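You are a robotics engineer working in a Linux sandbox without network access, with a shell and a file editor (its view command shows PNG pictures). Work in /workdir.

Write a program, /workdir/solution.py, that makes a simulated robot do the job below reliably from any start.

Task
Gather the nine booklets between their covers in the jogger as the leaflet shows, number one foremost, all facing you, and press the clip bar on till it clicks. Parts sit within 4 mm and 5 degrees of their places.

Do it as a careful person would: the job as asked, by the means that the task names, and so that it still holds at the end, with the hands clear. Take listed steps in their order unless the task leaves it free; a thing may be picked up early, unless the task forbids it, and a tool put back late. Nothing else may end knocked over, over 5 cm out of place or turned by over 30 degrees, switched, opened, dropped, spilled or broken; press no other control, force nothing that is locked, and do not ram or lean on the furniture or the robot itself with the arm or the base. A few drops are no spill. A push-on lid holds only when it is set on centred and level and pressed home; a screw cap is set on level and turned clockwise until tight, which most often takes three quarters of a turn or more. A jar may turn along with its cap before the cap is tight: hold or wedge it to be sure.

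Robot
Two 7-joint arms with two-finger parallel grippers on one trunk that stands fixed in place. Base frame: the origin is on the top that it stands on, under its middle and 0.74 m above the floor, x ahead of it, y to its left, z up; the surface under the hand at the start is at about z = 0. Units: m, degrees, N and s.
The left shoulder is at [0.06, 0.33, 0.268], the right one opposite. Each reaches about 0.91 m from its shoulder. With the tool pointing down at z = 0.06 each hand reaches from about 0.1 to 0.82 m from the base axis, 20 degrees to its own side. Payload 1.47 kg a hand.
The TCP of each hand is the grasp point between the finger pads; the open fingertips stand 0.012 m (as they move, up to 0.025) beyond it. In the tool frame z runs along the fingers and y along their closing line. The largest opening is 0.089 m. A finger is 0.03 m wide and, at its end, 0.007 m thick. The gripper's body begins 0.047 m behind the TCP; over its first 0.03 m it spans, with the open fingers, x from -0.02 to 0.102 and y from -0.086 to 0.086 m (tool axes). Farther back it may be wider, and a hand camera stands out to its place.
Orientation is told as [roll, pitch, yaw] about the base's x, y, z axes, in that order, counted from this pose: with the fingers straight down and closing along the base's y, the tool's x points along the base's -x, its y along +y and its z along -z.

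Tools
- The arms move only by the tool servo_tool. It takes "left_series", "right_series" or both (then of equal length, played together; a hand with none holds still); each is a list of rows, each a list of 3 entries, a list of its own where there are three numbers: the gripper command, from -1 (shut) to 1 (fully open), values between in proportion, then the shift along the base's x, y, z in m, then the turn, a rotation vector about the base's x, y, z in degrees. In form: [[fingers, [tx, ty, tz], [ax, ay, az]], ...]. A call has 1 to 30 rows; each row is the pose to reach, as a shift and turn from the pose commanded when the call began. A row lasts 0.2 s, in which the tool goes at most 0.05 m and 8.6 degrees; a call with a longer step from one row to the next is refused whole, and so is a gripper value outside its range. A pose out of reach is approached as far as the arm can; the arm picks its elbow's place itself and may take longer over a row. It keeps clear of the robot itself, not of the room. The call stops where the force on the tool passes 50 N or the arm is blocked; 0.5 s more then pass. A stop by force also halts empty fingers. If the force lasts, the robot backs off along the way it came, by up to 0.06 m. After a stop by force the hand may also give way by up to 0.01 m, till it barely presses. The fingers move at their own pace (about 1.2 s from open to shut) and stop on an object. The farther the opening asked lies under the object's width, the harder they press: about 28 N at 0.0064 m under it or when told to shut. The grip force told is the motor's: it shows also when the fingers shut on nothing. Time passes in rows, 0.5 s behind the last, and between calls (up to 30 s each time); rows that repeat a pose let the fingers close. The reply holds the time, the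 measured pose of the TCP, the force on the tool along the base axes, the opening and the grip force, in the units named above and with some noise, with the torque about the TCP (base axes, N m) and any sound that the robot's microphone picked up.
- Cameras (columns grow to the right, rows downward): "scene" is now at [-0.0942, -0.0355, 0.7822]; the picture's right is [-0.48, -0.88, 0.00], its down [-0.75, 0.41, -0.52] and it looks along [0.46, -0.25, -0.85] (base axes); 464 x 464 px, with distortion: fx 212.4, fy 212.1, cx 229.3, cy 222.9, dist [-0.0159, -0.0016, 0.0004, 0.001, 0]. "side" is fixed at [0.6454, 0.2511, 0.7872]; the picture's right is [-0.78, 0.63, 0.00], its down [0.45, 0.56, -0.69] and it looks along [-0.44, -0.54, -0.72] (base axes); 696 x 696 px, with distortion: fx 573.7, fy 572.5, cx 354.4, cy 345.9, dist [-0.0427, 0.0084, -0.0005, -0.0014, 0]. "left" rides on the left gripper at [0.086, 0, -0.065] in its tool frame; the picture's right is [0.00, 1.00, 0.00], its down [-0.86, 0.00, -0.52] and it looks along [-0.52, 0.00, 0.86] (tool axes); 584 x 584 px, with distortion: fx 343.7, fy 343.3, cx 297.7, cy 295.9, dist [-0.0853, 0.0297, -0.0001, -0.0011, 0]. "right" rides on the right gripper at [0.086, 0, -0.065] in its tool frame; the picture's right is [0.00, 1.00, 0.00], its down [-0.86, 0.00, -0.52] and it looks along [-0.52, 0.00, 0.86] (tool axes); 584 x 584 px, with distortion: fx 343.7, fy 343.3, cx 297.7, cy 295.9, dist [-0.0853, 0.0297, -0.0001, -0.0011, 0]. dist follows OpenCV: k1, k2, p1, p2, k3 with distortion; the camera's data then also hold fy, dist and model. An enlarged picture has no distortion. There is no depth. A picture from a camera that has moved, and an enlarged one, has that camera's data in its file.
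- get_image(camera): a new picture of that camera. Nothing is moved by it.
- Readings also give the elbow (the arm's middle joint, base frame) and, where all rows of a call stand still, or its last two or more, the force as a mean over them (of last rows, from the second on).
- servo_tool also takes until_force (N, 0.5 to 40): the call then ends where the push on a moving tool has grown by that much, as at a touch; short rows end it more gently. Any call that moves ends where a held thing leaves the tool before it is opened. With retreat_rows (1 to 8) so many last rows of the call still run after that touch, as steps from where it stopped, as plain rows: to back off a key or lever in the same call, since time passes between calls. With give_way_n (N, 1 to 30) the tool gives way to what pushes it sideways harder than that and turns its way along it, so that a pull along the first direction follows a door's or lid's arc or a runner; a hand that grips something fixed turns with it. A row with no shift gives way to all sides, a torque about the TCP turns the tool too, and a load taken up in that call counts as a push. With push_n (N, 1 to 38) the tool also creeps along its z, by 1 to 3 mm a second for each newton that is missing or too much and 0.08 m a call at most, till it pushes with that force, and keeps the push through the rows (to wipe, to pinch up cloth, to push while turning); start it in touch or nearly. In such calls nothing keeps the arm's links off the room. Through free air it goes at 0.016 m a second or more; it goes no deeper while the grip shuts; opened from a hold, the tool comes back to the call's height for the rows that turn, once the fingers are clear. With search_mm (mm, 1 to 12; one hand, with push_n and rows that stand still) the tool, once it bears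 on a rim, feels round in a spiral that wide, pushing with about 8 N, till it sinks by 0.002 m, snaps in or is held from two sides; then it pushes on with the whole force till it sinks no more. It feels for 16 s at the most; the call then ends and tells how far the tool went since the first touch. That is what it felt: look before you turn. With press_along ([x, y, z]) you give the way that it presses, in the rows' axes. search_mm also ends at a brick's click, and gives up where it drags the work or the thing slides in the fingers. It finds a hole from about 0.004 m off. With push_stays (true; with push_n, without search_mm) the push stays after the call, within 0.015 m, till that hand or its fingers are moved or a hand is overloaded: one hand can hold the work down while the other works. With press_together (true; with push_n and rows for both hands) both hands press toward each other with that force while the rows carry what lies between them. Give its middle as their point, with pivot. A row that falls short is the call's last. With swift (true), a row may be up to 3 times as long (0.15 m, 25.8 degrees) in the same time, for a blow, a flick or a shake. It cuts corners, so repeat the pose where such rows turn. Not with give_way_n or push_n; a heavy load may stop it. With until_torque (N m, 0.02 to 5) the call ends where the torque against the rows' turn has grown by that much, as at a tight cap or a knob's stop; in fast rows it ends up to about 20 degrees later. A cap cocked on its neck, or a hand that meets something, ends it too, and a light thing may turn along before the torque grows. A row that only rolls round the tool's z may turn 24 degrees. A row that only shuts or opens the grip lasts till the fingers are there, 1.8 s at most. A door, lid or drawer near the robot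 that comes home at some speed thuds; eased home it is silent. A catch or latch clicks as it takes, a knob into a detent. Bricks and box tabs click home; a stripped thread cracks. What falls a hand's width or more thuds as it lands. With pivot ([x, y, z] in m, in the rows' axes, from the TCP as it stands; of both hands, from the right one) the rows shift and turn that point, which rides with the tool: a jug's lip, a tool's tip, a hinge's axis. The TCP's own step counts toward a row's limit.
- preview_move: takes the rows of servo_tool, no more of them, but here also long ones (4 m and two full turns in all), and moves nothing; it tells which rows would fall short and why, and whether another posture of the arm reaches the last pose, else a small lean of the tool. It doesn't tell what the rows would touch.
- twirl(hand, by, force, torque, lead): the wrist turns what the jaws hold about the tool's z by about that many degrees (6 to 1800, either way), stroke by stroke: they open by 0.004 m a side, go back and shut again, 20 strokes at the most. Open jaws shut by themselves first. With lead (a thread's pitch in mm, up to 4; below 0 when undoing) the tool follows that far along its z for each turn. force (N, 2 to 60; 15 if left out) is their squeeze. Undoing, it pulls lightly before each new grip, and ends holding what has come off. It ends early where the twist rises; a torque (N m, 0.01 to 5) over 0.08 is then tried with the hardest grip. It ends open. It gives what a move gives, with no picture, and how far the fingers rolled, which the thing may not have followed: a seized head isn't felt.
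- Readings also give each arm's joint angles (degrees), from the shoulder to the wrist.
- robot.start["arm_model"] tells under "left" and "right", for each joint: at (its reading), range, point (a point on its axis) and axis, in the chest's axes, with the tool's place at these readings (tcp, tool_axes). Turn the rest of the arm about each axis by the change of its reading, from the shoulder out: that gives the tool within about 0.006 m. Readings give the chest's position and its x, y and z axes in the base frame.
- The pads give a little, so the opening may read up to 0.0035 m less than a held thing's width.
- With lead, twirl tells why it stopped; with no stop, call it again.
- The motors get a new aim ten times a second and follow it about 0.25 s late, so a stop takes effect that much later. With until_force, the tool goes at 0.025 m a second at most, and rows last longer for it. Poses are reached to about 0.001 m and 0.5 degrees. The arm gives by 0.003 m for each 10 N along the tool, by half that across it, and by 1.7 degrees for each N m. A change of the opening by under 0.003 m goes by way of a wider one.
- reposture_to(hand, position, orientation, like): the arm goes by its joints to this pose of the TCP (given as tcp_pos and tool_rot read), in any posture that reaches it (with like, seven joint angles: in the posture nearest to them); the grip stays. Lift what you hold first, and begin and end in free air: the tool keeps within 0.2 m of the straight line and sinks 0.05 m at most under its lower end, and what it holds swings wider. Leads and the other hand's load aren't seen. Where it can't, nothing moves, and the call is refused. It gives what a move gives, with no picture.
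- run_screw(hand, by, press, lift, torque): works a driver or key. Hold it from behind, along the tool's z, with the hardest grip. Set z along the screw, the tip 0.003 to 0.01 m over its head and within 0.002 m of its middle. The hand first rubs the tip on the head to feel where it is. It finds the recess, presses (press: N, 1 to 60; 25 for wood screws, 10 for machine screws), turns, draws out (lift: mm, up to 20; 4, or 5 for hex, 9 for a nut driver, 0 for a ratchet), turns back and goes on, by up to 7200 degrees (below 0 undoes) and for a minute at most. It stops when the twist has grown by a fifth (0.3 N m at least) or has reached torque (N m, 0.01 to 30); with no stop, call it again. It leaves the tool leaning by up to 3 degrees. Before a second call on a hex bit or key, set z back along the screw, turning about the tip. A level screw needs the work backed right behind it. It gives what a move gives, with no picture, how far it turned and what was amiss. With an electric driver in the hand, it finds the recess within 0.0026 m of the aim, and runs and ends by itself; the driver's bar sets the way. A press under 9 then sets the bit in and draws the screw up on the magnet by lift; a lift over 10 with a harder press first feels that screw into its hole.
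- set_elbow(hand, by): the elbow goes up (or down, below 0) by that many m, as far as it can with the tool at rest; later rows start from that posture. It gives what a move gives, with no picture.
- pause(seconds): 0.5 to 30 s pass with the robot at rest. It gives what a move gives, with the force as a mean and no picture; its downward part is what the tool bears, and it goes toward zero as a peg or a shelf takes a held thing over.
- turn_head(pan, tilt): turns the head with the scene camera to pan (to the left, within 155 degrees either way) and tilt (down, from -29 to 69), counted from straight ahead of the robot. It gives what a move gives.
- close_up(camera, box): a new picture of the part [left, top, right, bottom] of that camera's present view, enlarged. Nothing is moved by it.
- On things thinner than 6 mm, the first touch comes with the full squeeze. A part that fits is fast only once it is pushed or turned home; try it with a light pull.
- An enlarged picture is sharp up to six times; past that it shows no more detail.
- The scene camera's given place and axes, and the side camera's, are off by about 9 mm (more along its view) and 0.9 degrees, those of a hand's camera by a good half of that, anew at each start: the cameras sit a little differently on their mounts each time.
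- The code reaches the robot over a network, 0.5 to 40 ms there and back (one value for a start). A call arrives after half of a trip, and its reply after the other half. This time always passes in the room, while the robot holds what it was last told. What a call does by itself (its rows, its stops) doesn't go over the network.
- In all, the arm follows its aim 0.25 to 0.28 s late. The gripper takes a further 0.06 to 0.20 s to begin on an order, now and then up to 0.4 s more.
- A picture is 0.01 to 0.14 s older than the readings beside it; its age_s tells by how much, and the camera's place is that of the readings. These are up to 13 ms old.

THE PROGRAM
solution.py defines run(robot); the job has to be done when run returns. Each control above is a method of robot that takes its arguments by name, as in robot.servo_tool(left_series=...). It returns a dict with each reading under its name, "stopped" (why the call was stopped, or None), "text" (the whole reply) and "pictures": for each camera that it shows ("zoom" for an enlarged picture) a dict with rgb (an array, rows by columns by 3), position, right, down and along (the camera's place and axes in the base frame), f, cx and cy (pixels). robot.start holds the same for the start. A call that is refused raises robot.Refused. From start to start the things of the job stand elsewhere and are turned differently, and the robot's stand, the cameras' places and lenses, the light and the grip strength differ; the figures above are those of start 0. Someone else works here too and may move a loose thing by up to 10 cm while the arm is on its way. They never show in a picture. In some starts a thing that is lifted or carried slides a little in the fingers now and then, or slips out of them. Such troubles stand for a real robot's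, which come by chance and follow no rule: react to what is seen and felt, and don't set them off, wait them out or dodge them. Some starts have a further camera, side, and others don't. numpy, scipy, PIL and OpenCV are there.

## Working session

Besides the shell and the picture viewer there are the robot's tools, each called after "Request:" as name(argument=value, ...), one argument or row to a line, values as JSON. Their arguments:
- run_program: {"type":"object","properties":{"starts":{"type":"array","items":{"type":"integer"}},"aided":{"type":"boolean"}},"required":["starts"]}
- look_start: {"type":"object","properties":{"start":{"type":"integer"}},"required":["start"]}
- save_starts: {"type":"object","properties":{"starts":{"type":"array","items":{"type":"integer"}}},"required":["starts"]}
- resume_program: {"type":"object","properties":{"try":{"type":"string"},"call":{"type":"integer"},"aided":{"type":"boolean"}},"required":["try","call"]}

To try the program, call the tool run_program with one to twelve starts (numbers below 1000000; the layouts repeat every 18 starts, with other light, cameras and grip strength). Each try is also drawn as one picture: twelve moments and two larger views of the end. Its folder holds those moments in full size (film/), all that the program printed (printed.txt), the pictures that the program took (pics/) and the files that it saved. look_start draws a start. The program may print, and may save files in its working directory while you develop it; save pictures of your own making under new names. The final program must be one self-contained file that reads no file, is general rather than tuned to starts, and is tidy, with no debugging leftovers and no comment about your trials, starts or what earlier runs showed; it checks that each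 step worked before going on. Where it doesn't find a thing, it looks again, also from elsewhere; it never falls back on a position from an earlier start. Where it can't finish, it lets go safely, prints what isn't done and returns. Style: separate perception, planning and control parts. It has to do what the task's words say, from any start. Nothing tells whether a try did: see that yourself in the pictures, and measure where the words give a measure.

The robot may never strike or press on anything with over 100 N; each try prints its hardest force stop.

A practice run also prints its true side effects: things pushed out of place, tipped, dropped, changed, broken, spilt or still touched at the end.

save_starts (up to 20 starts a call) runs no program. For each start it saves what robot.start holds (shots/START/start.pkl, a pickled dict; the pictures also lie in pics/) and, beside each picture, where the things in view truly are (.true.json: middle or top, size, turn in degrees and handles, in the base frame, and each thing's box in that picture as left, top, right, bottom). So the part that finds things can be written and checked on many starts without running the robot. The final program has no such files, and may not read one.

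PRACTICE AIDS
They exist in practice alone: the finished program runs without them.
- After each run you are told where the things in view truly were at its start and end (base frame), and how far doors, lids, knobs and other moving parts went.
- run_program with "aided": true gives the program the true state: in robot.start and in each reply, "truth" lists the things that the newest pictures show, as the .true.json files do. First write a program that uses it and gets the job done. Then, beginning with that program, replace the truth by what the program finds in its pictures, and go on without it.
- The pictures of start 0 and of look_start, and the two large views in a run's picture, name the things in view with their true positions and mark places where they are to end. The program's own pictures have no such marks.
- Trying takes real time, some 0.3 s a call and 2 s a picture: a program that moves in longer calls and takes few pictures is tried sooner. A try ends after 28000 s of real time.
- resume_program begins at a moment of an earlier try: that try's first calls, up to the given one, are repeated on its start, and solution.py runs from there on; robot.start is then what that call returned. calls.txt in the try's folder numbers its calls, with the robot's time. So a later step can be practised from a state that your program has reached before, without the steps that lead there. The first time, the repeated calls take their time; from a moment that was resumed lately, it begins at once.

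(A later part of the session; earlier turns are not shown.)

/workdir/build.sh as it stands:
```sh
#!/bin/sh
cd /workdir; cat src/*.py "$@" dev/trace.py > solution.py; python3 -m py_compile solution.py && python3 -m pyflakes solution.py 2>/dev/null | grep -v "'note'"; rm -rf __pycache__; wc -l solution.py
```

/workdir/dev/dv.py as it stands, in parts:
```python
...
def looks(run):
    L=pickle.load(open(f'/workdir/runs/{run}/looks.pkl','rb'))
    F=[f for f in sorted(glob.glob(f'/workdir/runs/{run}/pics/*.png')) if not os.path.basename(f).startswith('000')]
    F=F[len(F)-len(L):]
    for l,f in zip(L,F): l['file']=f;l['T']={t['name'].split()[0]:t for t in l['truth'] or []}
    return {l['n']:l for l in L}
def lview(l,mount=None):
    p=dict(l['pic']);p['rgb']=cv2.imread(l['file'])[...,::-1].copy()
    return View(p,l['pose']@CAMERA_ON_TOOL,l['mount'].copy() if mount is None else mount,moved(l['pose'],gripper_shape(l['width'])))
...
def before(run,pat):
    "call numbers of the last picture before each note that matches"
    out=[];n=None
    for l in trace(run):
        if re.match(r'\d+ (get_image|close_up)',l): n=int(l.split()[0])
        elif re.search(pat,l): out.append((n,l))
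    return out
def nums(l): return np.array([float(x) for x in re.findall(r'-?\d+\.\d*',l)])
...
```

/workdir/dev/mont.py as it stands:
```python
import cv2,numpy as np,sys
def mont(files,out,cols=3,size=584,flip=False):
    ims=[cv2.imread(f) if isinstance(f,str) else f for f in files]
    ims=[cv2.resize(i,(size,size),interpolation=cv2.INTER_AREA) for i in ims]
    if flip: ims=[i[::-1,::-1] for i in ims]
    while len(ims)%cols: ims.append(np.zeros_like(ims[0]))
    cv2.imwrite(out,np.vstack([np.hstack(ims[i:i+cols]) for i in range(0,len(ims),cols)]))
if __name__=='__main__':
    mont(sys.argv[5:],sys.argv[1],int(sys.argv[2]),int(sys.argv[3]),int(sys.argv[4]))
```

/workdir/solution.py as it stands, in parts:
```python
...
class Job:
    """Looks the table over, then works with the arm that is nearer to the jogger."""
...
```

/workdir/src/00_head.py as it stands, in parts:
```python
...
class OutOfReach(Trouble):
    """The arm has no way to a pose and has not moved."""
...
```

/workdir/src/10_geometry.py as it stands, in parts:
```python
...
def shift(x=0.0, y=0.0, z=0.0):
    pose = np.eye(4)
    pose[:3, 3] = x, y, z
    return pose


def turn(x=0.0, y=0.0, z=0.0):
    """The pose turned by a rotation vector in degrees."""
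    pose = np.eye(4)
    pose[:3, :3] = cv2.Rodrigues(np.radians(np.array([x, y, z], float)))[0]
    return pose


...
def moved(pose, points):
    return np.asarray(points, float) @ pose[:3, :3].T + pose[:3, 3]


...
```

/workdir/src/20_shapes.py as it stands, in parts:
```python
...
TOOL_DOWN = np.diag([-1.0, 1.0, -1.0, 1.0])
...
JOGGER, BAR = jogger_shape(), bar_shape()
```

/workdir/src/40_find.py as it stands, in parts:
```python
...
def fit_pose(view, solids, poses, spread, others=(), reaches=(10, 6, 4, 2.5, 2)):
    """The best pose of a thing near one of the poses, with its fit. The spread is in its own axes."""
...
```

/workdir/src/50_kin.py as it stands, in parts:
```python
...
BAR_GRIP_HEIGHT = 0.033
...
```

```bash
cd /workdir && cat > dev/b3.py <<'E'
import sys; sys.path.insert(0,'dev')
exec(open('dev/dv.py').read())
for run in sorted(os.listdir('runs')):
    if run[:3] not in ('012','013','014'): continue
    L=looks(run)
    G=before(run,r'^# grip')
    for n,l in before(run,r'^# slide'):
        k=L[n]; v=lview(k); t=k['T'].get('clip')
        g=[x for m,x in G if m<n]
        if not g or k['width']<.02: continue
        grip=shift(z=BAR_GRIP_HEIGHT)@turn(*nums(g[-1]))@TOOL_DOWN
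        pinch = k['pose'] @ np.linalg.inv(grip) @ shift(*grip[:3, 3]); out=[]
        for al in ((0,),(0,-.003,.003)):
            guesses = [pinch @ turn(y=angle) @ shift(a,0,-drop) for angle in (0, -2, 2, -4, 4, -7, 7) for drop in (0, 0.005) for a in al]
            t0=time.time()
            pose, fit = fit_pose(v, BAR - grip[:3, 3], guesses, (0.002, 0.001, 0.003, 0.4, 2, 0.4),reaches=(24, 14, 8, 4, 2.5, 2))
            P=pose@shift(z=-BAR_GRIP_HEIGHT+.011)
            out.append(((moved(np.linalg.inv(P),t['centre'])*1e3).round(1).tolist(),round(fit.support,2),round(time.time()-t0,1)))
        print(run,n,l[8:40],(moved(np.linalg.inv(pinch@shift(z=-BAR_GRIP_HEIGHT+.011)),t['centre'])*1e3).round(1),out)
E
python3 dev/b3.py
```

```text
012_start11 222 [-0.2 -0.5 -0.5] [-0.1  1.3 -0.3 [-0.3 -0.2  0.6] [([0.3, 0.3, 1.1], 0.84, 0.3), ([-0.1, -0.3, -1.6], 0.85, 1.0)]
012_start11 231 [ 3.4 -0.3 -0.3] [0.1 8.3 0.2] 0 [-0.2  0.3 -0.2] [([0.2, 0.7, 0.6], 0.79, 0.3), ([0.1, 0.7, 0.4], 0.83, 0.9)]
012_start11 240 [ 2.4 -0.3  1. ] [-0.2  7.8  0.3 [ 0.1  0.3 -2.1] [([2.1, 0.4, 4.1], 0.49, 0.3), ([2.1, 0.4, 4.3], 0.5, 0.9)]
012_start11 249 [ 0.9 -0.2  1.2] [0.  7.3 0.6] 0 [ 0.1 -0.1 -3. ] [([6.4, -0.4, -0.9], 0.24, 0.3), ([6.5, 0.9, -1.4], 0.34, 0.9)]
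012_start11 258 [ 0.4  0.  -2.4] [0.  4.5 0.2] 0 [-1.1 -0.1 -4.3] [([4.5, 1.1, -2.1], 0.17, 0.3), ([5.6, 1.2, -2.8], 0.22, 0.9)]
012_start11 267 [1.5 0.2 1.9] [0.1 6.4 0.2] 0.71 [-1.1  0.5 -4.3] [([1.9, 1.9, -4.2], 0.14, 0.3), ([10.9, -0.3, 3.4], 0.34, 0.9)]
012_start3 221 [ 1.1  0.7 -0.3] [0.2 1.  0.3] 0 [ 0.2 -0.5 -0.3] [([-0.5, -1.2, 0.0], 0.8, 0.3), ([-0.6, -1.2, 0.2], 0.8, 0.9)]
012_start4 237 [0.5 0.1 0.3] [ 0.  -0.5  0.1] 0 [1.  0.2 0.6] [([0.4, 0.1, 0.3], 0.91, 0.3), ([0.4, 0.1, 0.3], 0.91, 1.0)]
012_start5 246 [-1.   0.1  3.3] [ 0.2 -0.2 -0.1 [ 0.1 -0.3  0.1] [([1.0, -0.5, -3.2], 0.86, 0.3), ([1.0, -0.5, -3.0], 0.88, 0.9)]
012_start5 255 [-3.2 -0.  -1.4] [ -0.2 -12.6  - [0.7 0.2 2.1] [([0.7, 0.3, -0.1], 0.92, 0.3), ([0.7, 0.3, -0.1], 0.92, 0.9)]
012_start5 264 [-3.1  0.2 -0.1] [-0.  -9.1 -0.1 [ 1.6 -0.7  0.3] [([3.4, 1.3, -0.8], 0.31, 0.3), ([1.8, -0.6, -5.9], 0.49, 0.9)]
012_start5 273 [ 2.9  0.7 -1.4] [ 0.  -8.4 -0.1 [ 2.7  0.4 -1. ] [([7.4, -0.4, 0.4], 0.22, 0.3), ([-0.2, 1.3, -5.8], 0.26, 0.9)]
012_start5 282 [-1.9  0.1  1.6] [-0.  -2.1 -0.2 [ 3.6 -0.6 -3.2] [([2.8, 0.1, -6.3], 0.41, 0.3), ([2.8, 0.1, -6.4], 0.42, 0.9)]
012_start7 225 [ 0.6  0.5 -2.9] [ 0.  -2.8 -0.1 [ 2.2  0.  -3.4] [([0.5, -0.5, -0.6], 0.82, 0.3), ([0.5, -0.5, -0.6], 0.82, 1.0)]
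012_start7 234 [ 1.   0.5 -5.5] [-0.   4.5  0.  [ 1.6 -0.  -0.5] [([1.3, -0.7, -1.6], 0.58, 0.3), ([1.3, -0.7, -1.6], 0.58, 1.0)]
012_start7 238 [ 1.   0.7 -5.6] [-0.   4.4 -0.1 [ 1.5  0.1 -0.7] [([1.2, -0.6, -1.9], 0.6, 0.3), ([1.2, -0.6, -1.9], 0.6, 1.0)]
012_start7 242 [ 1.1  0.4 -5.8] [ 0.   4.3 -0.1 [ 1.5 -0.  -0.8] [([1.2, -0.6, -1.9], 0.6, 0.3), ([1.2, -0.6, -1.9], 0.6, 1.0)]
012_start7 246 [ 0.9  0.7 -5.6] [-0.   4.4 -0.1 [ 1.5 -0.3 -0.5] [([1.1, -0.9, -1.6], 0.57, 0.3), ([0.8, -1.0, -0.9], 0.58, 1.0)]
012_start7 250 [ 0.7  0.5 -5.4] [-0.1  4.6  0.1 [ 0.7  0.1 -0.7] [([0.3, -0.6, -1.9], 0.57, 0.3), ([0.1, -0.5, -2.0], 0.58, 1.0)]
013_start1 236 [ 0.2 -0.2  1. ] [ 0.1 -0.1  0.2 [0.1 0.4 0.3] [([-0.1, 0.6, -0.6], 0.88, 0.3), ([-0.1, 0.6, -0.6], 0.88, 1.0)]
013_start10 261 [ 1.2  0.2 -2.2] [ 0.   0.7 -0.3 [ 0.3 -0.6 -0.7] [([-0.6, -0.8, 1.5], 0.82, 0.3), ([-0.7, -0.8, 1.5], 0.83, 0.9)]
013_start11 234 [ 0.6 -0.6  0.5] [-0.1  0.6 -0.2 [-0.3 -0.3  0.8] [([-0.6, 0.3, 0.2], 0.91, 0.3), ([-0.6, 0.3, 0.2], 0.91, 1.0)]
013_start2 224 [ 2.3 -0.4  0.9] [-0.  -0.3 -0.1 [2.3 0.  0.5] [([-0.1, 0.4, -0.4], 0.86, 0.3), ([-0.1, 0.4, -0.4], 0.86, 1.0)]
013_start5 253 [ 1.5 -0.2 -0.1] [ 0.  -0.3 -0.  [ 0.8 -0.2 -1.1] [([-0.7, -0.1, -1.0], 0.78, 0.3), ([-0.8, -0.1, -0.9], 0.78, 1.0)]
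013_start6 227 [ 0.3 -0.3 -0.6] [ 0.   0.8 -0.1 [-0.6 -0.4 -0.9] [([-0.5, -0.1, -0.3], 0.9, 0.3), ([-0.5, -0.1, -0.3], 0.9, 0.9)]
013_start7 240 [ 3.6  0.5 -0.4] [-0.1 -0.3 -0.3 [ 3.  -0.1 -0.6] [([-0.7, -0.5, -0.1], 0.72, 0.3), ([-0.7, -0.5, -0.1], 0.73, 1.0)]
013_start9 226 [ 0.2 -0.1 -1.4] [-0.   1.3 -0.2 [ 1.1  0.1 -0.2] [([1.3, 0.1, 1.2], 0.79, 0.3), ([1.3, 0.1, 1.2], 0.79, 0.9)]
014_start11 411 [-0.  -0.5  0.8] [-0.   0.6 -0.3 [-0.8  0.6  0.8] [([-0.6, 1.1, 0.0], 0.89, 0.3), ([-0.5, 1.0, 1.0], 0.89, 1.1)]
014_start3 412 [ 1.3  0.4 -1. ] [0.2 1.5 0.3] 0 [ 0.5  0.  -0.2] [([-0.3, -0.5, 0.8], 0.8, 0.3), ([-0.2, -0.5, 0.7], 0.8, 0.9)]
```

```bash
cd /workdir && cat > dev/inject2.py <<'E'


_gather, _pij = Job.gather, pose_in_jogger
_done = set()
def _once(k):
    if k in _done: return False
    _done.add(k); print('inject', k); return True
def _on(j): return min(np.linalg.norm(j.place[:2] - p) for p in ((.35, -.097), (.35, -.224), (.348, -.177))) < .004
def gather(self, sheet, tried):
    if _on(self.jogger) and sheet.name == 'booklet 7' and _once('swap'): raise OutOfReach('injected')
    _gather(self, sheet, tried)
def pose_in_jogger(view, jogger, sheet):
    pose = _pij(view, jogger, sheet)
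    if _on(jogger) and sheet.name in ('back cover', 'booklet 2') and _once('foot' + sheet.name):
        return pose @ shift(y=-0.008) @ turn(x=-2.2)
    return pose
Job.gather = gather
E
./build.sh dev/inject2.py
```

```text
1434 solution.py
```

Request:
run_program(
  starts=[8,12,13,14,15,16,17],
  aided=true,
)

```text
start 8: the program ran to its end; ended at 624 s after 299 calls; force stops 0; side effects: none; picture: runs/015_start8/film.png
truly, at the start (base frame, m): paper jogger middle [0.35, -0.097, 0.082], turned -69.0 degrees; back cover middle [0.42, -0.372, 0.113], turned -112.0 degrees; cells booklet middle [0.374, 0.171, 0.113], turned -116.0 degrees; tissues booklet middle [0.386, -0.358, 0.113], turned -112.0 degrees; computing booklet middle [0.438, 0.139, 0.113], turned -116.0 degrees; statistics booklet middle [0.32, -0.331, 0.113], turned -112.0 degrees; rainfall booklet middle [0.487, -0.399, 0.113], turned -112.0 degrees; chemistry booklet middle [0.31, 0.203, 0.113], turned -116.0 degrees; banking booklet middle [0.453, -0.385, 0.113], turned -112.0 degrees; biology booklet middle [0.406, 0.155, 0.113], turned -116.0 degrees; plants booklet middle [0.353, -0.344, 0.113], turned -112.0 degrees; front cover middle [0.342, 0.187, 0.113], turned -116.0 degrees; clip bar middle [0.177, -0.028, 0.011], turned -98.0 degrees; long slotted stand middle [0.396, -0.362, 0.024], turned -112.0 degrees; short slotted stand middle [0.367, 0.175, 0.024], turned -116.0 degrees; leaflet middle [0.654, -0.173, 0.133], turned -89.0 degrees
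truly, at the end (base frame, m): paper jogger middle [0.35, -0.097, 0.082], turned -69.0 degrees; back cover middle [0.375, -0.089, 0.121], turned -69.0 degrees; cells booklet middle [0.373, -0.089, 0.122], turned -69.0 degrees; tissues booklet middle [0.371, -0.09, 0.123], turned -69.0 degrees; computing booklet middle [0.369, -0.091, 0.123], turned -69.0 degrees; statistics booklet middle [0.367, -0.092, 0.124], turned -69.0 degrees; rainfall booklet middle [0.365, -0.092, 0.125], turned -69.0 degrees; chemistry booklet middle [0.363, -0.093, 0.125], turned -69.0 degrees; banking booklet middle [0.362, -0.094, 0.126], turned -69.0 degrees; biology booklet middle [0.359, -0.094, 0.127], turned -69.0 degrees; plants booklet middle [0.357, -0.095, 0.128], turned -69.0 degrees; front cover middle [0.356, -0.096, 0.128], turned -69.0 degrees; clip bar middle [0.396, -0.081, 0.215], turned -69.0 degrees; leaflet middle [0.654, -0.173, 0.133], turned -89.0 degrees; short slotted stand middle [0.367, 0.175, 0.024], turned -116.0 degrees; long slotted stand middle [0.396, -0.362, 0.024], turned -112.0 degrees
inject footback cover
back cover: its foot stood off and has been pushed home
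inject swap
booklet 7: injected
booklet 6: it is out of reach
inject footbooklet 2
booklet 2: its foot stood off and has been pushed home
front cover: its foot stood off and has been pushed home
Done: the pack is gathered and clipped.

start 12: the program ran to its end; ended at 620 s after 286 calls; force stops 0; side effects: none; picture: runs/015_start12/film.png
truly, at the start (base frame, m): paper jogger middle [0.35, -0.224, 0.082], turned -78.0 degrees; back cover middle [0.387, -0.466, 0.113], turned -91.0 degrees; cells booklet middle [0.262, 0.064, 0.113], turned -62.0 degrees; tissues booklet middle [0.35, -0.465, 0.113], turned -91.0 degrees; computing booklet middle [0.325, 0.098, 0.113], turned -62.0 degrees; statistics booklet middle [0.278, -0.463, 0.113], turned -91.0 degrees; rainfall booklet middle [0.458, -0.467, 0.113], turned -91.0 degrees; chemistry booklet middle [0.199, 0.03, 0.113], turned -62.0 degrees; banking booklet middle [0.422, -0.466, 0.113], turned -91.0 degrees; biology booklet middle [0.294, 0.081, 0.113], turned -62.0 degrees; plants booklet middle [0.314, -0.464, 0.113], turned -91.0 degrees; front cover middle [0.231, 0.047, 0.113], turned -62.0 degrees; clip bar middle [0.199, -0.22, 0.011], turned -84.0 degrees; long slotted stand middle [0.36, -0.465, 0.024], turned -91.0 degrees; short slotted stand middle [0.255, 0.06, 0.024], turned -62.0 degrees; leaflet middle [0.618, -0.299, 0.133], turned -82.0 degrees
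truly, at the end (base frame, m): paper jogger middle [0.35, -0.224, 0.082], turned -78.0 degrees; back cover middle [0.376, -0.218, 0.121], turned -78.0 degrees; cells booklet middle [0.374, -0.219, 0.122], turned -78.0 degrees; tissues booklet middle [0.372, -0.219, 0.122], turned -78.0 degrees; computing booklet middle [0.37, -0.219, 0.123], turned -78.0 degrees; statistics booklet middle [0.368, -0.22, 0.124], turned -78.0 degrees; rainfall booklet middle [0.366, -0.22, 0.125], turned -78.0 degrees; chemistry booklet middle [0.364, -0.22, 0.125], turned -78.0 degrees; banking booklet middle [0.362, -0.221, 0.126], turned -78.0 degrees; biology booklet middle [0.36, -0.222, 0.127], turned -78.0 degrees; plants booklet middle [0.358, -0.222, 0.128], turned -78.0 degrees; front cover middle [0.356, -0.222, 0.128], turned -78.0 degrees; clip bar middle [0.398, -0.213, 0.215], turned -77.0 degrees; leaflet middle [0.618, -0.299, 0.133], turned -82.0 degrees; long slotted stand middle [0.36, -0.465, 0.024], turned -91.0 degrees
inject footback cover
back cover: its foot stood off and has been pushed home
inject swap
booklet 7: injected
booklet 6: it is out of reach
inject footbooklet 2
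booklet 2: its foot stood off and has been pushed home
Done: the pack is gathered and clipped.

start 13: the program ran to its end; ended at 493 s after 235 calls; force stops 0; side effects: none; picture: runs/015_start13/film.png
truly, at the start (base frame, m): paper jogger middle [0.353, -0.2, 0.082], turned -77.0 degrees; back cover middle [0.329, -0.444, 0.113], turned -79.0 degrees; cells booklet middle [0.325, 0.028, 0.113], turned -97.0 degrees; tissues booklet middle [0.294, -0.451, 0.113], turned -79.0 degrees; computing booklet middle [0.396, 0.019, 0.113], turned -97.0 degrees; statistics booklet middle [0.223, -0.465, 0.113], turned -79.0 degrees; rainfall booklet middle [0.4, -0.431, 0.113], turned -79.0 degrees; chemistry booklet middle [0.253, 0.037, 0.113], turned -97.0 degrees; banking booklet middle [0.364, -0.438, 0.113], turned -79.0 degrees; biology booklet middle [0.36, 0.024, 0.113], turned -97.0 degrees; plants booklet middle [0.258, -0.458, 0.113], turned -79.0 degrees; front cover middle [0.289, 0.032, 0.113], turned -97.0 degrees; clip bar middle [0.199, -0.22, 0.011], turned -89.0 degrees; long slotted stand middle [0.303, -0.449, 0.024], turned -79.0 degrees; leaflet middle [0.657, -0.152, 0.133], turned -85.0 degrees; short slotted stand middle [0.317, 0.029, 0.024], turned -97.0 degrees
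truly, at the end (base frame, m): paper jogger middle [0.353, -0.2, 0.082], turned -77.0 degrees; back cover middle [0.378, -0.194, 0.121], turned -77.0 degrees; cells booklet middle [0.376, -0.195, 0.122], turned -77.0 degrees; tissues booklet middle [0.374, -0.196, 0.122], turned -77.0 degrees; computing booklet middle [0.372, -0.196, 0.123], turned -77.0 degrees; statistics booklet middle [0.37, -0.196, 0.124], turned -77.0 degrees; rainfall booklet middle [0.368, -0.197, 0.125], turned -77.0 degrees; chemistry booklet middle [0.366, -0.198, 0.125], turned -77.0 degrees; banking booklet middle [0.364, -0.198, 0.126], turned -77.0 degrees; biology booklet middle [0.362, -0.198, 0.127], turned -77.0 degrees; plants booklet middle [0.36, -0.199, 0.128], turned -77.0 degrees; front cover middle [0.358, -0.199, 0.128], turned -77.0 degrees; clip bar middle [0.4, -0.189, 0.215], turned -76.0 degrees; leaflet middle [0.657, -0.152, 0.133], turned -85.0 degrees; short slotted stand middle [0.317, 0.029, 0.024], turned -97.0 degrees; long slotted stand middle [0.303, -0.449, 0.024], turned -79.0 degrees
Done: the pack is gathered and clipped.

start 14: the program ran to its end; ended at 29 s after 17 calls; force stops 0; side effects: none; picture: runs/015_start14/film.png
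truly, at the start (base frame, m): paper jogger middle [0.316, 0.162, 0.082], turned -79.0 degrees; back cover middle [0.376, -0.148, 0.113], turned -121.0 degrees; cells booklet middle [0.3, 0.432, 0.113], turned -113.0 degrees; tissues booklet middle [0.345, -0.129, 0.113], turned -121.0 degrees; computing booklet middle [0.367, 0.405, 0.113], turned -113.0 degrees; statistics booklet middle [0.283, -0.091, 0.113], turned -121.0 degrees; rainfall booklet middle [0.437, -0.185, 0.113], turned -121.0 degrees; chemistry booklet middle [0.234, 0.46, 0.113], turned -113.0 degrees; banking booklet middle [0.406, -0.166, 0.113], turned -121.0 degrees; biology booklet middle [0.334, 0.419, 0.113], turned -113.0 degrees; plants booklet middle [0.314, -0.11, 0.113], turned -121.0 degrees; front cover middle [0.268, 0.446, 0.113], turned -113.0 degrees; clip bar middle [0.158, 0.121, 0.011], turned -92.0 degrees; leaflet middle [0.619, 0.091, 0.133], turned -87.0 degrees; long slotted stand middle [0.353, -0.134, 0.024], turned -121.0 degrees; short slotted stand middle [0.293, 0.435, 0.024], turned -113.0 degrees
truly, at the end (base frame, m): paper jogger middle [0.316, 0.162, 0.082], turned -79.0 degrees; back cover middle [0.376, -0.148, 0.113], turned -121.0 degrees; cells booklet middle [0.3, 0.432, 0.113], turned -113.0 degrees; tissues booklet middle [0.345, -0.129, 0.113], turned -121.0 degrees; computing booklet middle [0.367, 0.405, 0.113], turned -113.0 degrees; statistics booklet middle [0.283, -0.091, 0.113], turned -121.0 degrees; rainfall booklet middle [0.437, -0.185, 0.113], turned -121.0 degrees; chemistry booklet middle [0.234, 0.46, 0.113], turned -113.0 degrees; banking booklet middle [0.406, -0.166, 0.113], turned -121.0 degrees; biology booklet middle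 [0.334, 0.419, 0.113], turned -113.0 degrees; plants booklet middle [0.314, -0.11, 0.113], turned -121.0 degrees; front cover middle [0.268, 0.446, 0.113], turned -113.0 degrees; clip bar middle [0.158, 0.121, 0.011], turned -92.0 degrees
jogger: stopped (right hand): the arm was blocked (forearm on something outside)
jogger: stopped (right hand): the arm was blocked (upper arm on something outside)
jogger: stopped (right hand): the arm was blocked (upper arm on something outside)
Stopped: gave up on the jogger
Not done: back cover, booklet 9, booklet 8, booklet 7, booklet 6, booklet 5, booklet 4, booklet 3, booklet 2, booklet 1, front cover, clip bar

start 15: the program ran to its end; ended at 659 s after 306 calls; force stops 0; side effects: none; picture: runs/015_start15/film.png
truly, at the start (base frame, m): paper jogger middle [0.354, -0.207, 0.082], turned 80.0 degrees; back cover middle [0.306, -0.493, 0.113], turned -122.0 degrees; cells booklet middle [0.354, 0.075, 0.113], turned -62.0 degrees; tissues booklet middle [0.275, -0.473, 0.113], turned -122.0 degrees; computing booklet middle [0.417, 0.109, 0.113], turned -62.0 degrees; statistics booklet middle [0.214, -0.435, 0.113], turned -122.0 degrees; rainfall booklet middle [0.367, -0.53, 0.113], turned -122.0 degrees; chemistry booklet middle [0.29, 0.041, 0.113], turned -62.0 degrees; banking booklet middle [0.336, -0.511, 0.113], turned -122.0 degrees; biology booklet middle [0.386, 0.092, 0.113], turned -62.0 degrees; plants booklet middle [0.244, -0.454, 0.113], turned -122.0 degrees; front cover middle [0.323, 0.059, 0.113], turned -62.0 degrees; clip bar middle [0.202, -0.216, 0.011], turned -81.0 degrees; leaflet middle [0.619, -0.285, 0.133], turned -89.0 degrees; short slotted stand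 middle [0.347, 0.072, 0.024], turned -62.0 degrees; long slotted stand middle [0.283, -0.479, 0.024], turned -122.0 degrees
truly, at the end (base frame, m): paper jogger middle [0.354, -0.208, 0.082], turned 80.0 degrees; back cover middle [0.329, -0.202, 0.121], turned 80.0 degrees; cells booklet middle [0.331, -0.202, 0.122], turned 80.0 degrees; tissues booklet middle [0.333, -0.202, 0.122], turned 80.0 degrees; computing booklet middle [0.335, -0.203, 0.123], turned 80.0 degrees; statistics booklet middle [0.337, -0.203, 0.124], turned 80.0 degrees; rainfall booklet middle [0.339, -0.203, 0.125], turned 80.0 degrees; chemistry booklet middle [0.341, -0.204, 0.125], turned 80.0 degrees; banking booklet middle [0.343, -0.204, 0.126], turned 80.0 degrees; biology booklet middle [0.345, -0.205, 0.127], turned 80.0 degrees; plants booklet middle [0.347, -0.205, 0.128], turned 80.0 degrees; front cover middle [0.349, -0.205, 0.128], turned 80.0 degrees; clip bar middle [0.306, -0.198, 0.215], turned 79.0 degrees; short slotted stand middle [0.347, 0.072, 0.024], turned -62.0 degrees; long slotted stand middle [0.284, -0.479, 0.024], turned -122.0 degrees; leaflet middle [0.619, -0.285, 0.133], turned -89.0 degrees
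booklet 7: it found no way there; nothing moved
booklet 6: it is out of reach
booklet 4: the fingers are empty
front cover: its foot stood off and has been pushed home
Done: the pack is gathered and clipped.

start 16: the program ran to its end; ended at 521 s after 239 calls; force stops 0; side effects: none; picture: runs/015_start16/film.png
truly, at the start (base frame, m): paper jogger middle [0.391, -0.217, 0.082], turned -162.0 degrees; back cover middle [0.278, -0.459, 0.113], turned -54.0 degrees; cells booklet middle [0.399, 0.064, 0.113], turned -74.0 degrees; tissues booklet middle [0.248, -0.481, 0.113], turned -54.0 degrees; computing booklet middle [0.468, 0.084, 0.113], turned -74.0 degrees; statistics booklet middle [0.19, -0.523, 0.113], turned -54.0 degrees; rainfall booklet middle [0.336, -0.417, 0.113], turned -54.0 degrees; chemistry booklet middle [0.33, 0.045, 0.113], turned -74.0 degrees; banking booklet middle [0.307, -0.438, 0.113], turned -54.0 degrees; biology booklet middle [0.434, 0.074, 0.113], turned -74.0 degrees; plants booklet middle [0.219, -0.502, 0.113], turned -54.0 degrees; front cover middle [0.365, 0.055, 0.113], turned -74.0 degrees; clip bar middle [0.206, -0.229, 0.011], turned -109.0 degrees; long slotted stand middle [0.257, -0.475, 0.024], turned -54.0 degrees; short slotted stand middle [0.391, 0.062, 0.024], turned -74.0 degrees; leaflet middle [0.629, -0.324, 0.133], turned -89.0 degrees
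truly, at the end (base frame, m): paper jogger middle [0.391, -0.217, 0.082], turned -162.0 degrees; back cover middle [0.398, -0.242, 0.121], turned -162.0 degrees; cells booklet middle [0.397, -0.24, 0.122], turned -162.0 degrees; tissues booklet middle [0.397, -0.238, 0.122], turned -162.0 degrees; computing booklet middle [0.396, -0.237, 0.123], turned -162.0 degrees; statistics booklet middle [0.395, -0.235, 0.124], turned -162.0 degrees; rainfall booklet middle [0.395, -0.233, 0.125], turned -162.0 degrees; chemistry booklet middle [0.394, -0.231, 0.125], turned -162.0 degrees; banking booklet middle [0.393, -0.229, 0.126], turned -162.0 degrees; biology booklet middle [0.393, -0.227, 0.127], turned -162.0 degrees; plants booklet middle [0.392, -0.225, 0.128], turned -162.0 degrees; front cover middle [0.391, -0.223, 0.128], turned -162.0 degrees; clip bar middle [0.405, -0.264, 0.215], turned -162.0 degrees; leaflet middle [0.629, -0.324, 0.133], turned -89.0 degrees; long slotted stand middle [0.257, -0.475, 0.024], turned -54.0 degrees
Done: the pack is gathered and clipped.

start 17: the program ran to its end; ended at 626 s after 284 calls; force stops 0; side effects: none; picture: runs/015_start17/film.png
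truly, at the start (base frame, m): paper jogger middle [0.348, -0.177, 0.082], turned 82.0 degrees; back cover middle [0.348, -0.425, 0.113], turned -107.0 degrees; cells booklet middle [0.292, 0.105, 0.113], turned -65.0 degrees; tissues booklet middle [0.313, -0.414, 0.113], turned -107.0 degrees; computing booklet middle [0.357, 0.135, 0.113], turned -65.0 degrees; statistics booklet middle [0.244, -0.393, 0.113], turned -107.0 degrees; rainfall booklet middle [0.416, -0.446, 0.113], turned -107.0 degrees; chemistry booklet middle [0.227, 0.075, 0.113], turned -65.0 degrees; banking booklet middle [0.382, -0.436, 0.113], turned -107.0 degrees; biology booklet middle [0.325, 0.12, 0.113], turned -65.0 degrees; plants booklet middle [0.279, -0.403, 0.113], turned -107.0 degrees; front cover middle [0.26, 0.09, 0.113], turned -65.0 degrees; clip bar middle [0.113, -0.129, 0.011], turned -60.0 degrees; short slotted stand middle [0.285, 0.102, 0.024], turned -65.0 degrees; long slotted stand middle [0.323, -0.417, 0.024], turned -107.0 degrees; leaflet middle [0.624, -0.252, 0.133], turned -90.0 degrees
truly, at the end (base frame, m): paper jogger middle [0.348, -0.177, 0.082], turned 82.0 degrees; back cover middle [0.322, -0.173, 0.121], turned 82.0 degrees; cells booklet middle [0.324, -0.173, 0.122], turned 82.0 degrees; tissues booklet middle [0.326, -0.173, 0.122], turned 82.0 degrees; computing booklet middle [0.328, -0.174, 0.123], turned 82.0 degrees; statistics booklet middle [0.33, -0.174, 0.124], turned 82.0 degrees; rainfall booklet middle [0.332, -0.174, 0.125], turned 82.0 degrees; chemistry booklet middle [0.334, -0.174, 0.125], turned 82.0 degrees; banking booklet middle [0.336, -0.175, 0.126], turned 82.0 degrees; biology booklet middle [0.338, -0.175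, 0.127], turned 82.0 degrees; plants booklet middle [0.34, -0.175, 0.128], turned 82.0 degrees; front cover middle [0.342, -0.176, 0.128], turned 82.0 degrees; clip bar middle [0.3, -0.17, 0.215], turned 82.0 degrees; long slotted stand middle [0.323, -0.417, 0.024], turned -107.0 degrees; short slotted stand middle [0.285, 0.102, 0.024], turned -65.0 degrees
inject footback cover
back cover: its foot stood off and has been pushed home
inject swap
booklet 7: injected
booklet 6: it is out of reach
inject footbooklet 2
booklet 2: its foot stood off and has been pushed home
Done: the pack is gathered and clipped.
```

```bash
cd /workdir && cut -c1-330 runs/015_start14/trace.txt; echo; for s in 8 15; do grep -h -A24 "== front cover" runs/015_start$s/trace.txt | tail -17 | cut -c1-220; grep -h -A12 "front cover: its foot" runs/015_start$s/trace.txt | grep "# seat"; echo; done; grep -h -B3 "REFUSED" runs/015_start15/trace.txt | cut -c1-300;  grep -h -B6 -A3 "fingers are empty" runs/015_start15/trace.txt | cut -c1-300
```

```text
1 servo r 2.0  [0.4394,-0.1358,0.4534] [0.0,0.0,0.0] [0.4,-0.1,-0.3] [-0.01,0.01,0.07] 0.0888 0.0 [19,-5,8,85,1,100,-153]  
2 repos r 5.8  [0.4001,-0.3001,0.5001] [0.2,22.0,-180.0] [0.3,0.1,0.3] [0.02,-0.01,0.02] 0.0888 0.1 [6,-36,0,111,-2,84,6]  
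3 servo l 8.0  [0.4216,0.3286,0.4798] [0.0,0.0,0.0] [-0.6,-0.7,-0.1] [-0.01,-0.03,0.01] 0.0888 0.1 [-44,-19,32,90,10,106,170]  
4 repos l 11.9  [0.3997,0.2996,0.4995] [-0.2,21.8,-179.9] [-0.9,-0.1,-0.1] [0.01,0.0,-0.04] 0.0888 0.1 [6,-36,1,111,-2,84,6]  
5 get_image {'camera': 'left'} 
6 get_image {'camera': 'right'} 
# sightings [Fit(values=array([  0.3131,   0.1646, -79.3358]), support=0.7954545454545454, count=352)]
7 repos r 15.3  [0.3317,-0.2275,0.5232] [1.2,19.8,-177.2] [-0.1,-0.5,-0.5] [0.02,0.02,0.0] 0.0888 0.0 [16,-40,6,106,-4,94,18] STOP ['the right forearm leant on something, up to 60 N', 'hardest press of base, trunk or arm so far: 42 N', 'stops so far: 1', 'stopped (right hand): the arm was blocked (forearm on something outside)']
#! jogger: stopped (right hand): the arm was blocked (forearm on something outside)
8 repos r 16.6  [0.4503,-0.1803,0.4991] [0.4,21.8,-179.8] [-0.9,-0.2,-0.4] [0.0,-0.03,-0.04] 0.0888 0.1 [26,-21,0,100,-10,82,26]  ['hardest press of base, trunk or arm so far: 42 N', 'stops so far: 1']
9 repos l 18.5  [0.4496,0.1812,0.4998] [-0.2,21.8,-179.9] [-0.5,1.0,-0.2] [-0.01,-0.02,0.0] 0.0888 0.0 [26,-22,0,100,-10,82,26]  ['hardest press of base, trunk or arm so far: 42 N', 'stops so far: 1']
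10 get_image {'camera': 'left'} 
11 get_image {'camera': 'right'} 
# sightings [Fit(values=array([  0.3136,   0.1646, -79.2655]), support=0.7391304347826086, count=299)]
12 repos r 22.3  [0.1379,-0.1067,0.5563] [2.4,17.9,-177.4] [0.2,-0.7,-0.5] [-0.02,0.0,-0.02] 0.0888 0.1 [75,-31,9,90,-16,119,72] STOP ['the right upper arm leant on something, up to 149 N', 'hardest press of base, trunk or arm so far: 94 N', 'stops so far: 2', 'stopped (right hand): the arm was blocked (upper arm on something ou
#! jogger: stopped (right hand): the arm was blocked (upper arm on something outside)
13 repos r 24.1  [0.4005,-0.2406,0.5001] [0.0,7.7,-179.7] [0.0,-0.9,0.1] [0.02,0.0,-0.02] 0.0888 0.0 [17,-22,0,94,-2,100,16]  ['hardest press of base, trunk or arm so far: 94 N', 'stops so far: 2']
14 repos l 25.2  [0.3995,0.2412,0.5001] [0.0,8.4,-179.9] [0.9,0.4,-1.3] [0.01,-0.06,0.0] 0.0888 0.1 [17,-22,0,96,-2,99,16]  ['hardest press of base, trunk or arm so far: 94 N', 'stops so far: 2']
15 get_image {'camera': 'left'} 
16 get_image {'camera': 'right'} 
# sightings [Fit(values=array([  0.3109,   0.165 , -79.237 ]), support=0.8116883116883117, count=308), Fit(values=array([  0.3112,   0.1541, -78.9197]), support=0.7441176470588236, count=340)]
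17 repos r 29.2  [0.117,-0.1524,0.56] [8.4,12.7,-175.8] [0.2,0.0,0.4] [-0.01,0.0,-0.03] 0.0888 0.1 [72,-31,9,86,-12,129,70] STOP ['the right upper arm leant on something, up to 135 N', 'hardest press of base, trunk or arm so far: 101 N', 'stops so far: 3', 'stopped (right hand): the arm was blocked (upper arm on something outsid
#! jogger: stopped (right hand): the arm was blocked (upper arm on something outside)
#! Stopped: gave up on the jogger
#! Not done: back cover, booklet 9, booklet 8, booklet 7, booklet 6, booklet 5, booklet 4, booklet 3, booklet 2, booklet 1, front cover, clip bar

256 get_image {'camera': 'right'} 
# stand 5 Fit(values=array([   0.3667,    0.175 , -116.146 ]), support=0.9970845481049563, count=686)
257 servo r 535.4  [0.3506,0.1831,0.2114] [-5.5,0.1,-116.2] [-0.9,-0.6,0.7] [-0.02,0.06,-0.11] 0.0023 23.9 [57,24,2,88,5,68,-7]  
258 servo r 538.6  [0.3516,0.1822,0.4674] [-5.7,9.7,-117.1] [-0.6,0.2,0.2] [-0.02,-0.03,-0.02] 0.0023 24.4 [55,28,4,42,4,102,-3]  
259 repos r 540.6  [0.358,-0.095,0.4696] [-0.2,0.1,-69.5] [0.0,0.3,-0.7] [0.02,0.0,-0.03] 0.0023 24.1 [37,-13,1,90,0,103,-72]  
260 servo r 542.6  [0.367,-0.0907,0.3361] [-7.7,0.0,-69.5] [-0.4,0.0,-0.2] [-0.03,-0.03,0.03] 0.0023 24.5 [36,-11,0,110,2,89,-74]  
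261 servo r 546.3 {'until_force': 3} [0.3515,-0.0972,0.2736] [-7.7,0.0,-69.5] [0.8,-0.3,-0.1] [-0.02,-0.04,0.0] 0.0023 24.8 [36,-14,1,123,2,79,-74]  
# height 40.4
262 servo r 551.9 {'until_force': 4} [0.3493,-0.0975,0.2321] [-8.0,0.0,-69.3] [-0.2,0.4,1.6] [-0.01,0.1,0.08] 0.0023 23.7 [36,-13,1,128,3,72,-74] STOP ['stopped in row 26 (right hand): touch']
# height 0.5
263 servo r 553.5  [0.3493,-0.0975,0.232] [-8.0,0.0,-69.3] [1.1,-0.2,-0.5] [-0.02,-0.02,0.01] 0.016 0.0 [36,-13,1,128,3,72,-74]  
264 servo r 556.6  [0.3773,-0.0867,0.264] [-12.7,0.1,-69.3] [-0.1,-0.1,-0.8] [-0.05,0.04,0.03] 0.016 0.1 [35,-4,0,114,3,82,-76]  
265 servo r 558.1  [0.3943,-0.081,0.3131] [-12.9,0.0,-69.3] [0.0,-0.6,0.6] [0.02,-0.02,0.0] 0.016 0.0 [35,-2,0,103,3,91,-76]  
266 get_image {'camera': 'right'} 
# seat [ 0.1 -5.4  0. ] [-1.8 -0.   0.3] 0.94 168
267 repos r 560.1  [0.264,-0.1686,0.3316] [18.1,0.2,-69.1] [-0.1,1.2,0.3] [0.03,-0.03,-0.02] 0.016 0.0 [44,-60,0,149,-7,74,-66]  
268 preview_move {} ['every row is in reach']
# seat [-0.1 -0.4  0. ] [ 0.  -0.   0.7] 0.94 152

263 get_image {'camera': 'right'} 
# stand 5 Fit(values=array([  0.3474,   0.0717, -61.8199]), support=0.9225037257824144, count=671)
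264 servo r 562.3  [0.331,0.0628,0.2119] [5.6,-0.1,118.2] [0.5,0.6,-0.1] [0.01,-0.04,-0.01] 0.0019 24.0 [46,6,8,112,2,67,116]  
265 servo r 565.4  [0.3328,0.0636,0.4574] [5.6,-0.1,118.2] [0.2,0.1,-0.8] [0.0,-0.02,0.0] 0.0019 24.1 [52,13,2,62,2,111,117]  
266 repos r 569.5  [0.346,-0.2057,0.4701] [0.1,-0.1,-101.2] [0.4,-0.3,0.8] [-0.02,0.01,-0.02] 0.0019 24.0 [24,-25,0,100,0,104,-55]  
267 servo r 571.4  [0.3372,-0.2047,0.3363] [7.7,-0.1,-101.4] [1.0,0.4,0.1] [-0.02,-0.02,-0.01] 0.0019 23.7 [24,-40,3,135,-3,79,-52]  
268 servo r 575.1 {'until_force': 3} [0.3538,-0.207,0.273] [8.1,-0.3,-101.4] [-1.3,-0.8,0.0] [0.03,0.03,0.01] 0.0019 23.8 [23,-37,2,144,-4,67,-52]  
# height 39.3
269 servo r 580.7 {'until_force': 4} [0.3559,-0.2073,0.2329] [8.0,0.0,-101.2] [-0.4,-0.1,1.2] [0.08,0.02,0.04] 0.0019 24.1 [23,-36,2,150,-4,60,-52] STOP ['stopped in row 25 (right hand): touch']
# height 1.0
270 servo r 582.2  [0.3545,-0.208,0.2329] [8.0,0.0,-101.2] [0.2,0.6,-0.5] [0.0,-0.01,0.0] 0.0161 0.1 [23,-36,2,150,-4,60,-52]  
271 servo r 585.1  [0.3256,-0.2017,0.2658] [12.9,0.1,-101.3] [0.4,0.3,-0.7] [0.01,-0.04,0.0] 0.0161 0.1 [25,-46,6,151,-4,65,-48]  
272 servo r 586.7  [0.3079,-0.1983,0.313] [12.9,0.0,-101.2] [-0.5,0.5,0.7] [0.02,0.02,0.02] 0.0161 0.0 [25,-49,7,145,-4,74,-48]  
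273 get_image {'camera': 'right'} 
# seat [ -0.1 -39.4  -0.1] [-10.8   0.    0.3] 0.56 195
274 repos r 590.7  [0.4492,-0.1896,0.3517] [9.0,0.3,79.0] [0.0,0.2,-0.1] [-0.03,-0.03,0.01] 0.0161 0.0 [13,-6,4,102,4,92,118]  
275 preview_move {} ['every row is in reach']
# seat [-1.2  0.4  0. ] [ 0.1 -0.1  0.1] 0.87 162

# stand 5 Fit(values=array([  0.3478,   0.0712, -61.8318]), support=0.9180834621329211, count=647)
93 servo r 193.5  [0.4264,0.1136,0.212] [5.4,0.3,118.2] [-0.7,-0.2,0.3] [-0.05,0.07,-0.05] 0.0023 25.2 [50,26,0,85,2,75,111]  
94 servo r 196.7  [0.4272,0.1141,0.4675] [6.0,-29.6,115.3] [-0.9,-0.2,-0.6] [0.0,0.01,0.0] 0.0023 24.3 [35,27,4,48,29,103,109]  
95 reposture_to right REFUSED it found no way there; nothing moved {'position': [0.332, -0.203, 0.465], 'orientation': [0.0, 0.0, -100.297], 'like': [24.953, -27.588, 0.0, 103.365, -0.0, 104.215, -54.751]}
# lean 0.99 [0.64] 0.7 0.07
182 servo r 384.9 {'until_force': 5} [0.2999,0.0457,0.2116] [5.5,0.0,117.8] [0.4,0.5,-0.2] [0.01,0.0,0.01] 0.0159 0.0 [51,0,5,119,3,66,117]  
183 get_image {'camera': 'right'} 
# stand 5 Fit(values=array([  0.3474,   0.0719, -61.9685]), support=0.7803163444639719, count=569)
184 servo r 387.7  [0.2997,0.0456,0.2116] [5.6,0.0,118.0] [-0.4,-0.4,-0.5] [-0.05,0.06,0.09] 0.0024 24.4 [51,0,5,119,3,66,117]  
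185 servo r 389.5  [0.3015,0.0465,0.3294] [4.7,-0.3,117.8] [-0.4,0.1,2.3] [-0.01,-0.03,-0.04] 0.0 23.1 [50,-3,6,103,3,84,118] STOP ['stopped in row 7 (right hand): the held thing left the tool']
#! booklet 4: the fingers are empty
# == booklet 4
186 servo r 391.0  [0.301,0.0457,0.3257] [5.3,0.0,117.8] [-0.4,-0.6,0.4] [-0.01,0.02,-0.01] 0.016 0.1 [50,-2,6,103,3,84,118]  
187 repos r 392.9  [0.3412,0.0714,0.4451] [0.0,8.8,-175.3] [0.0,-1.0,0.2] [-0.04,0.0,0.01] 0.016 0.0 [50,2,8,80,-7,92,54]  
```

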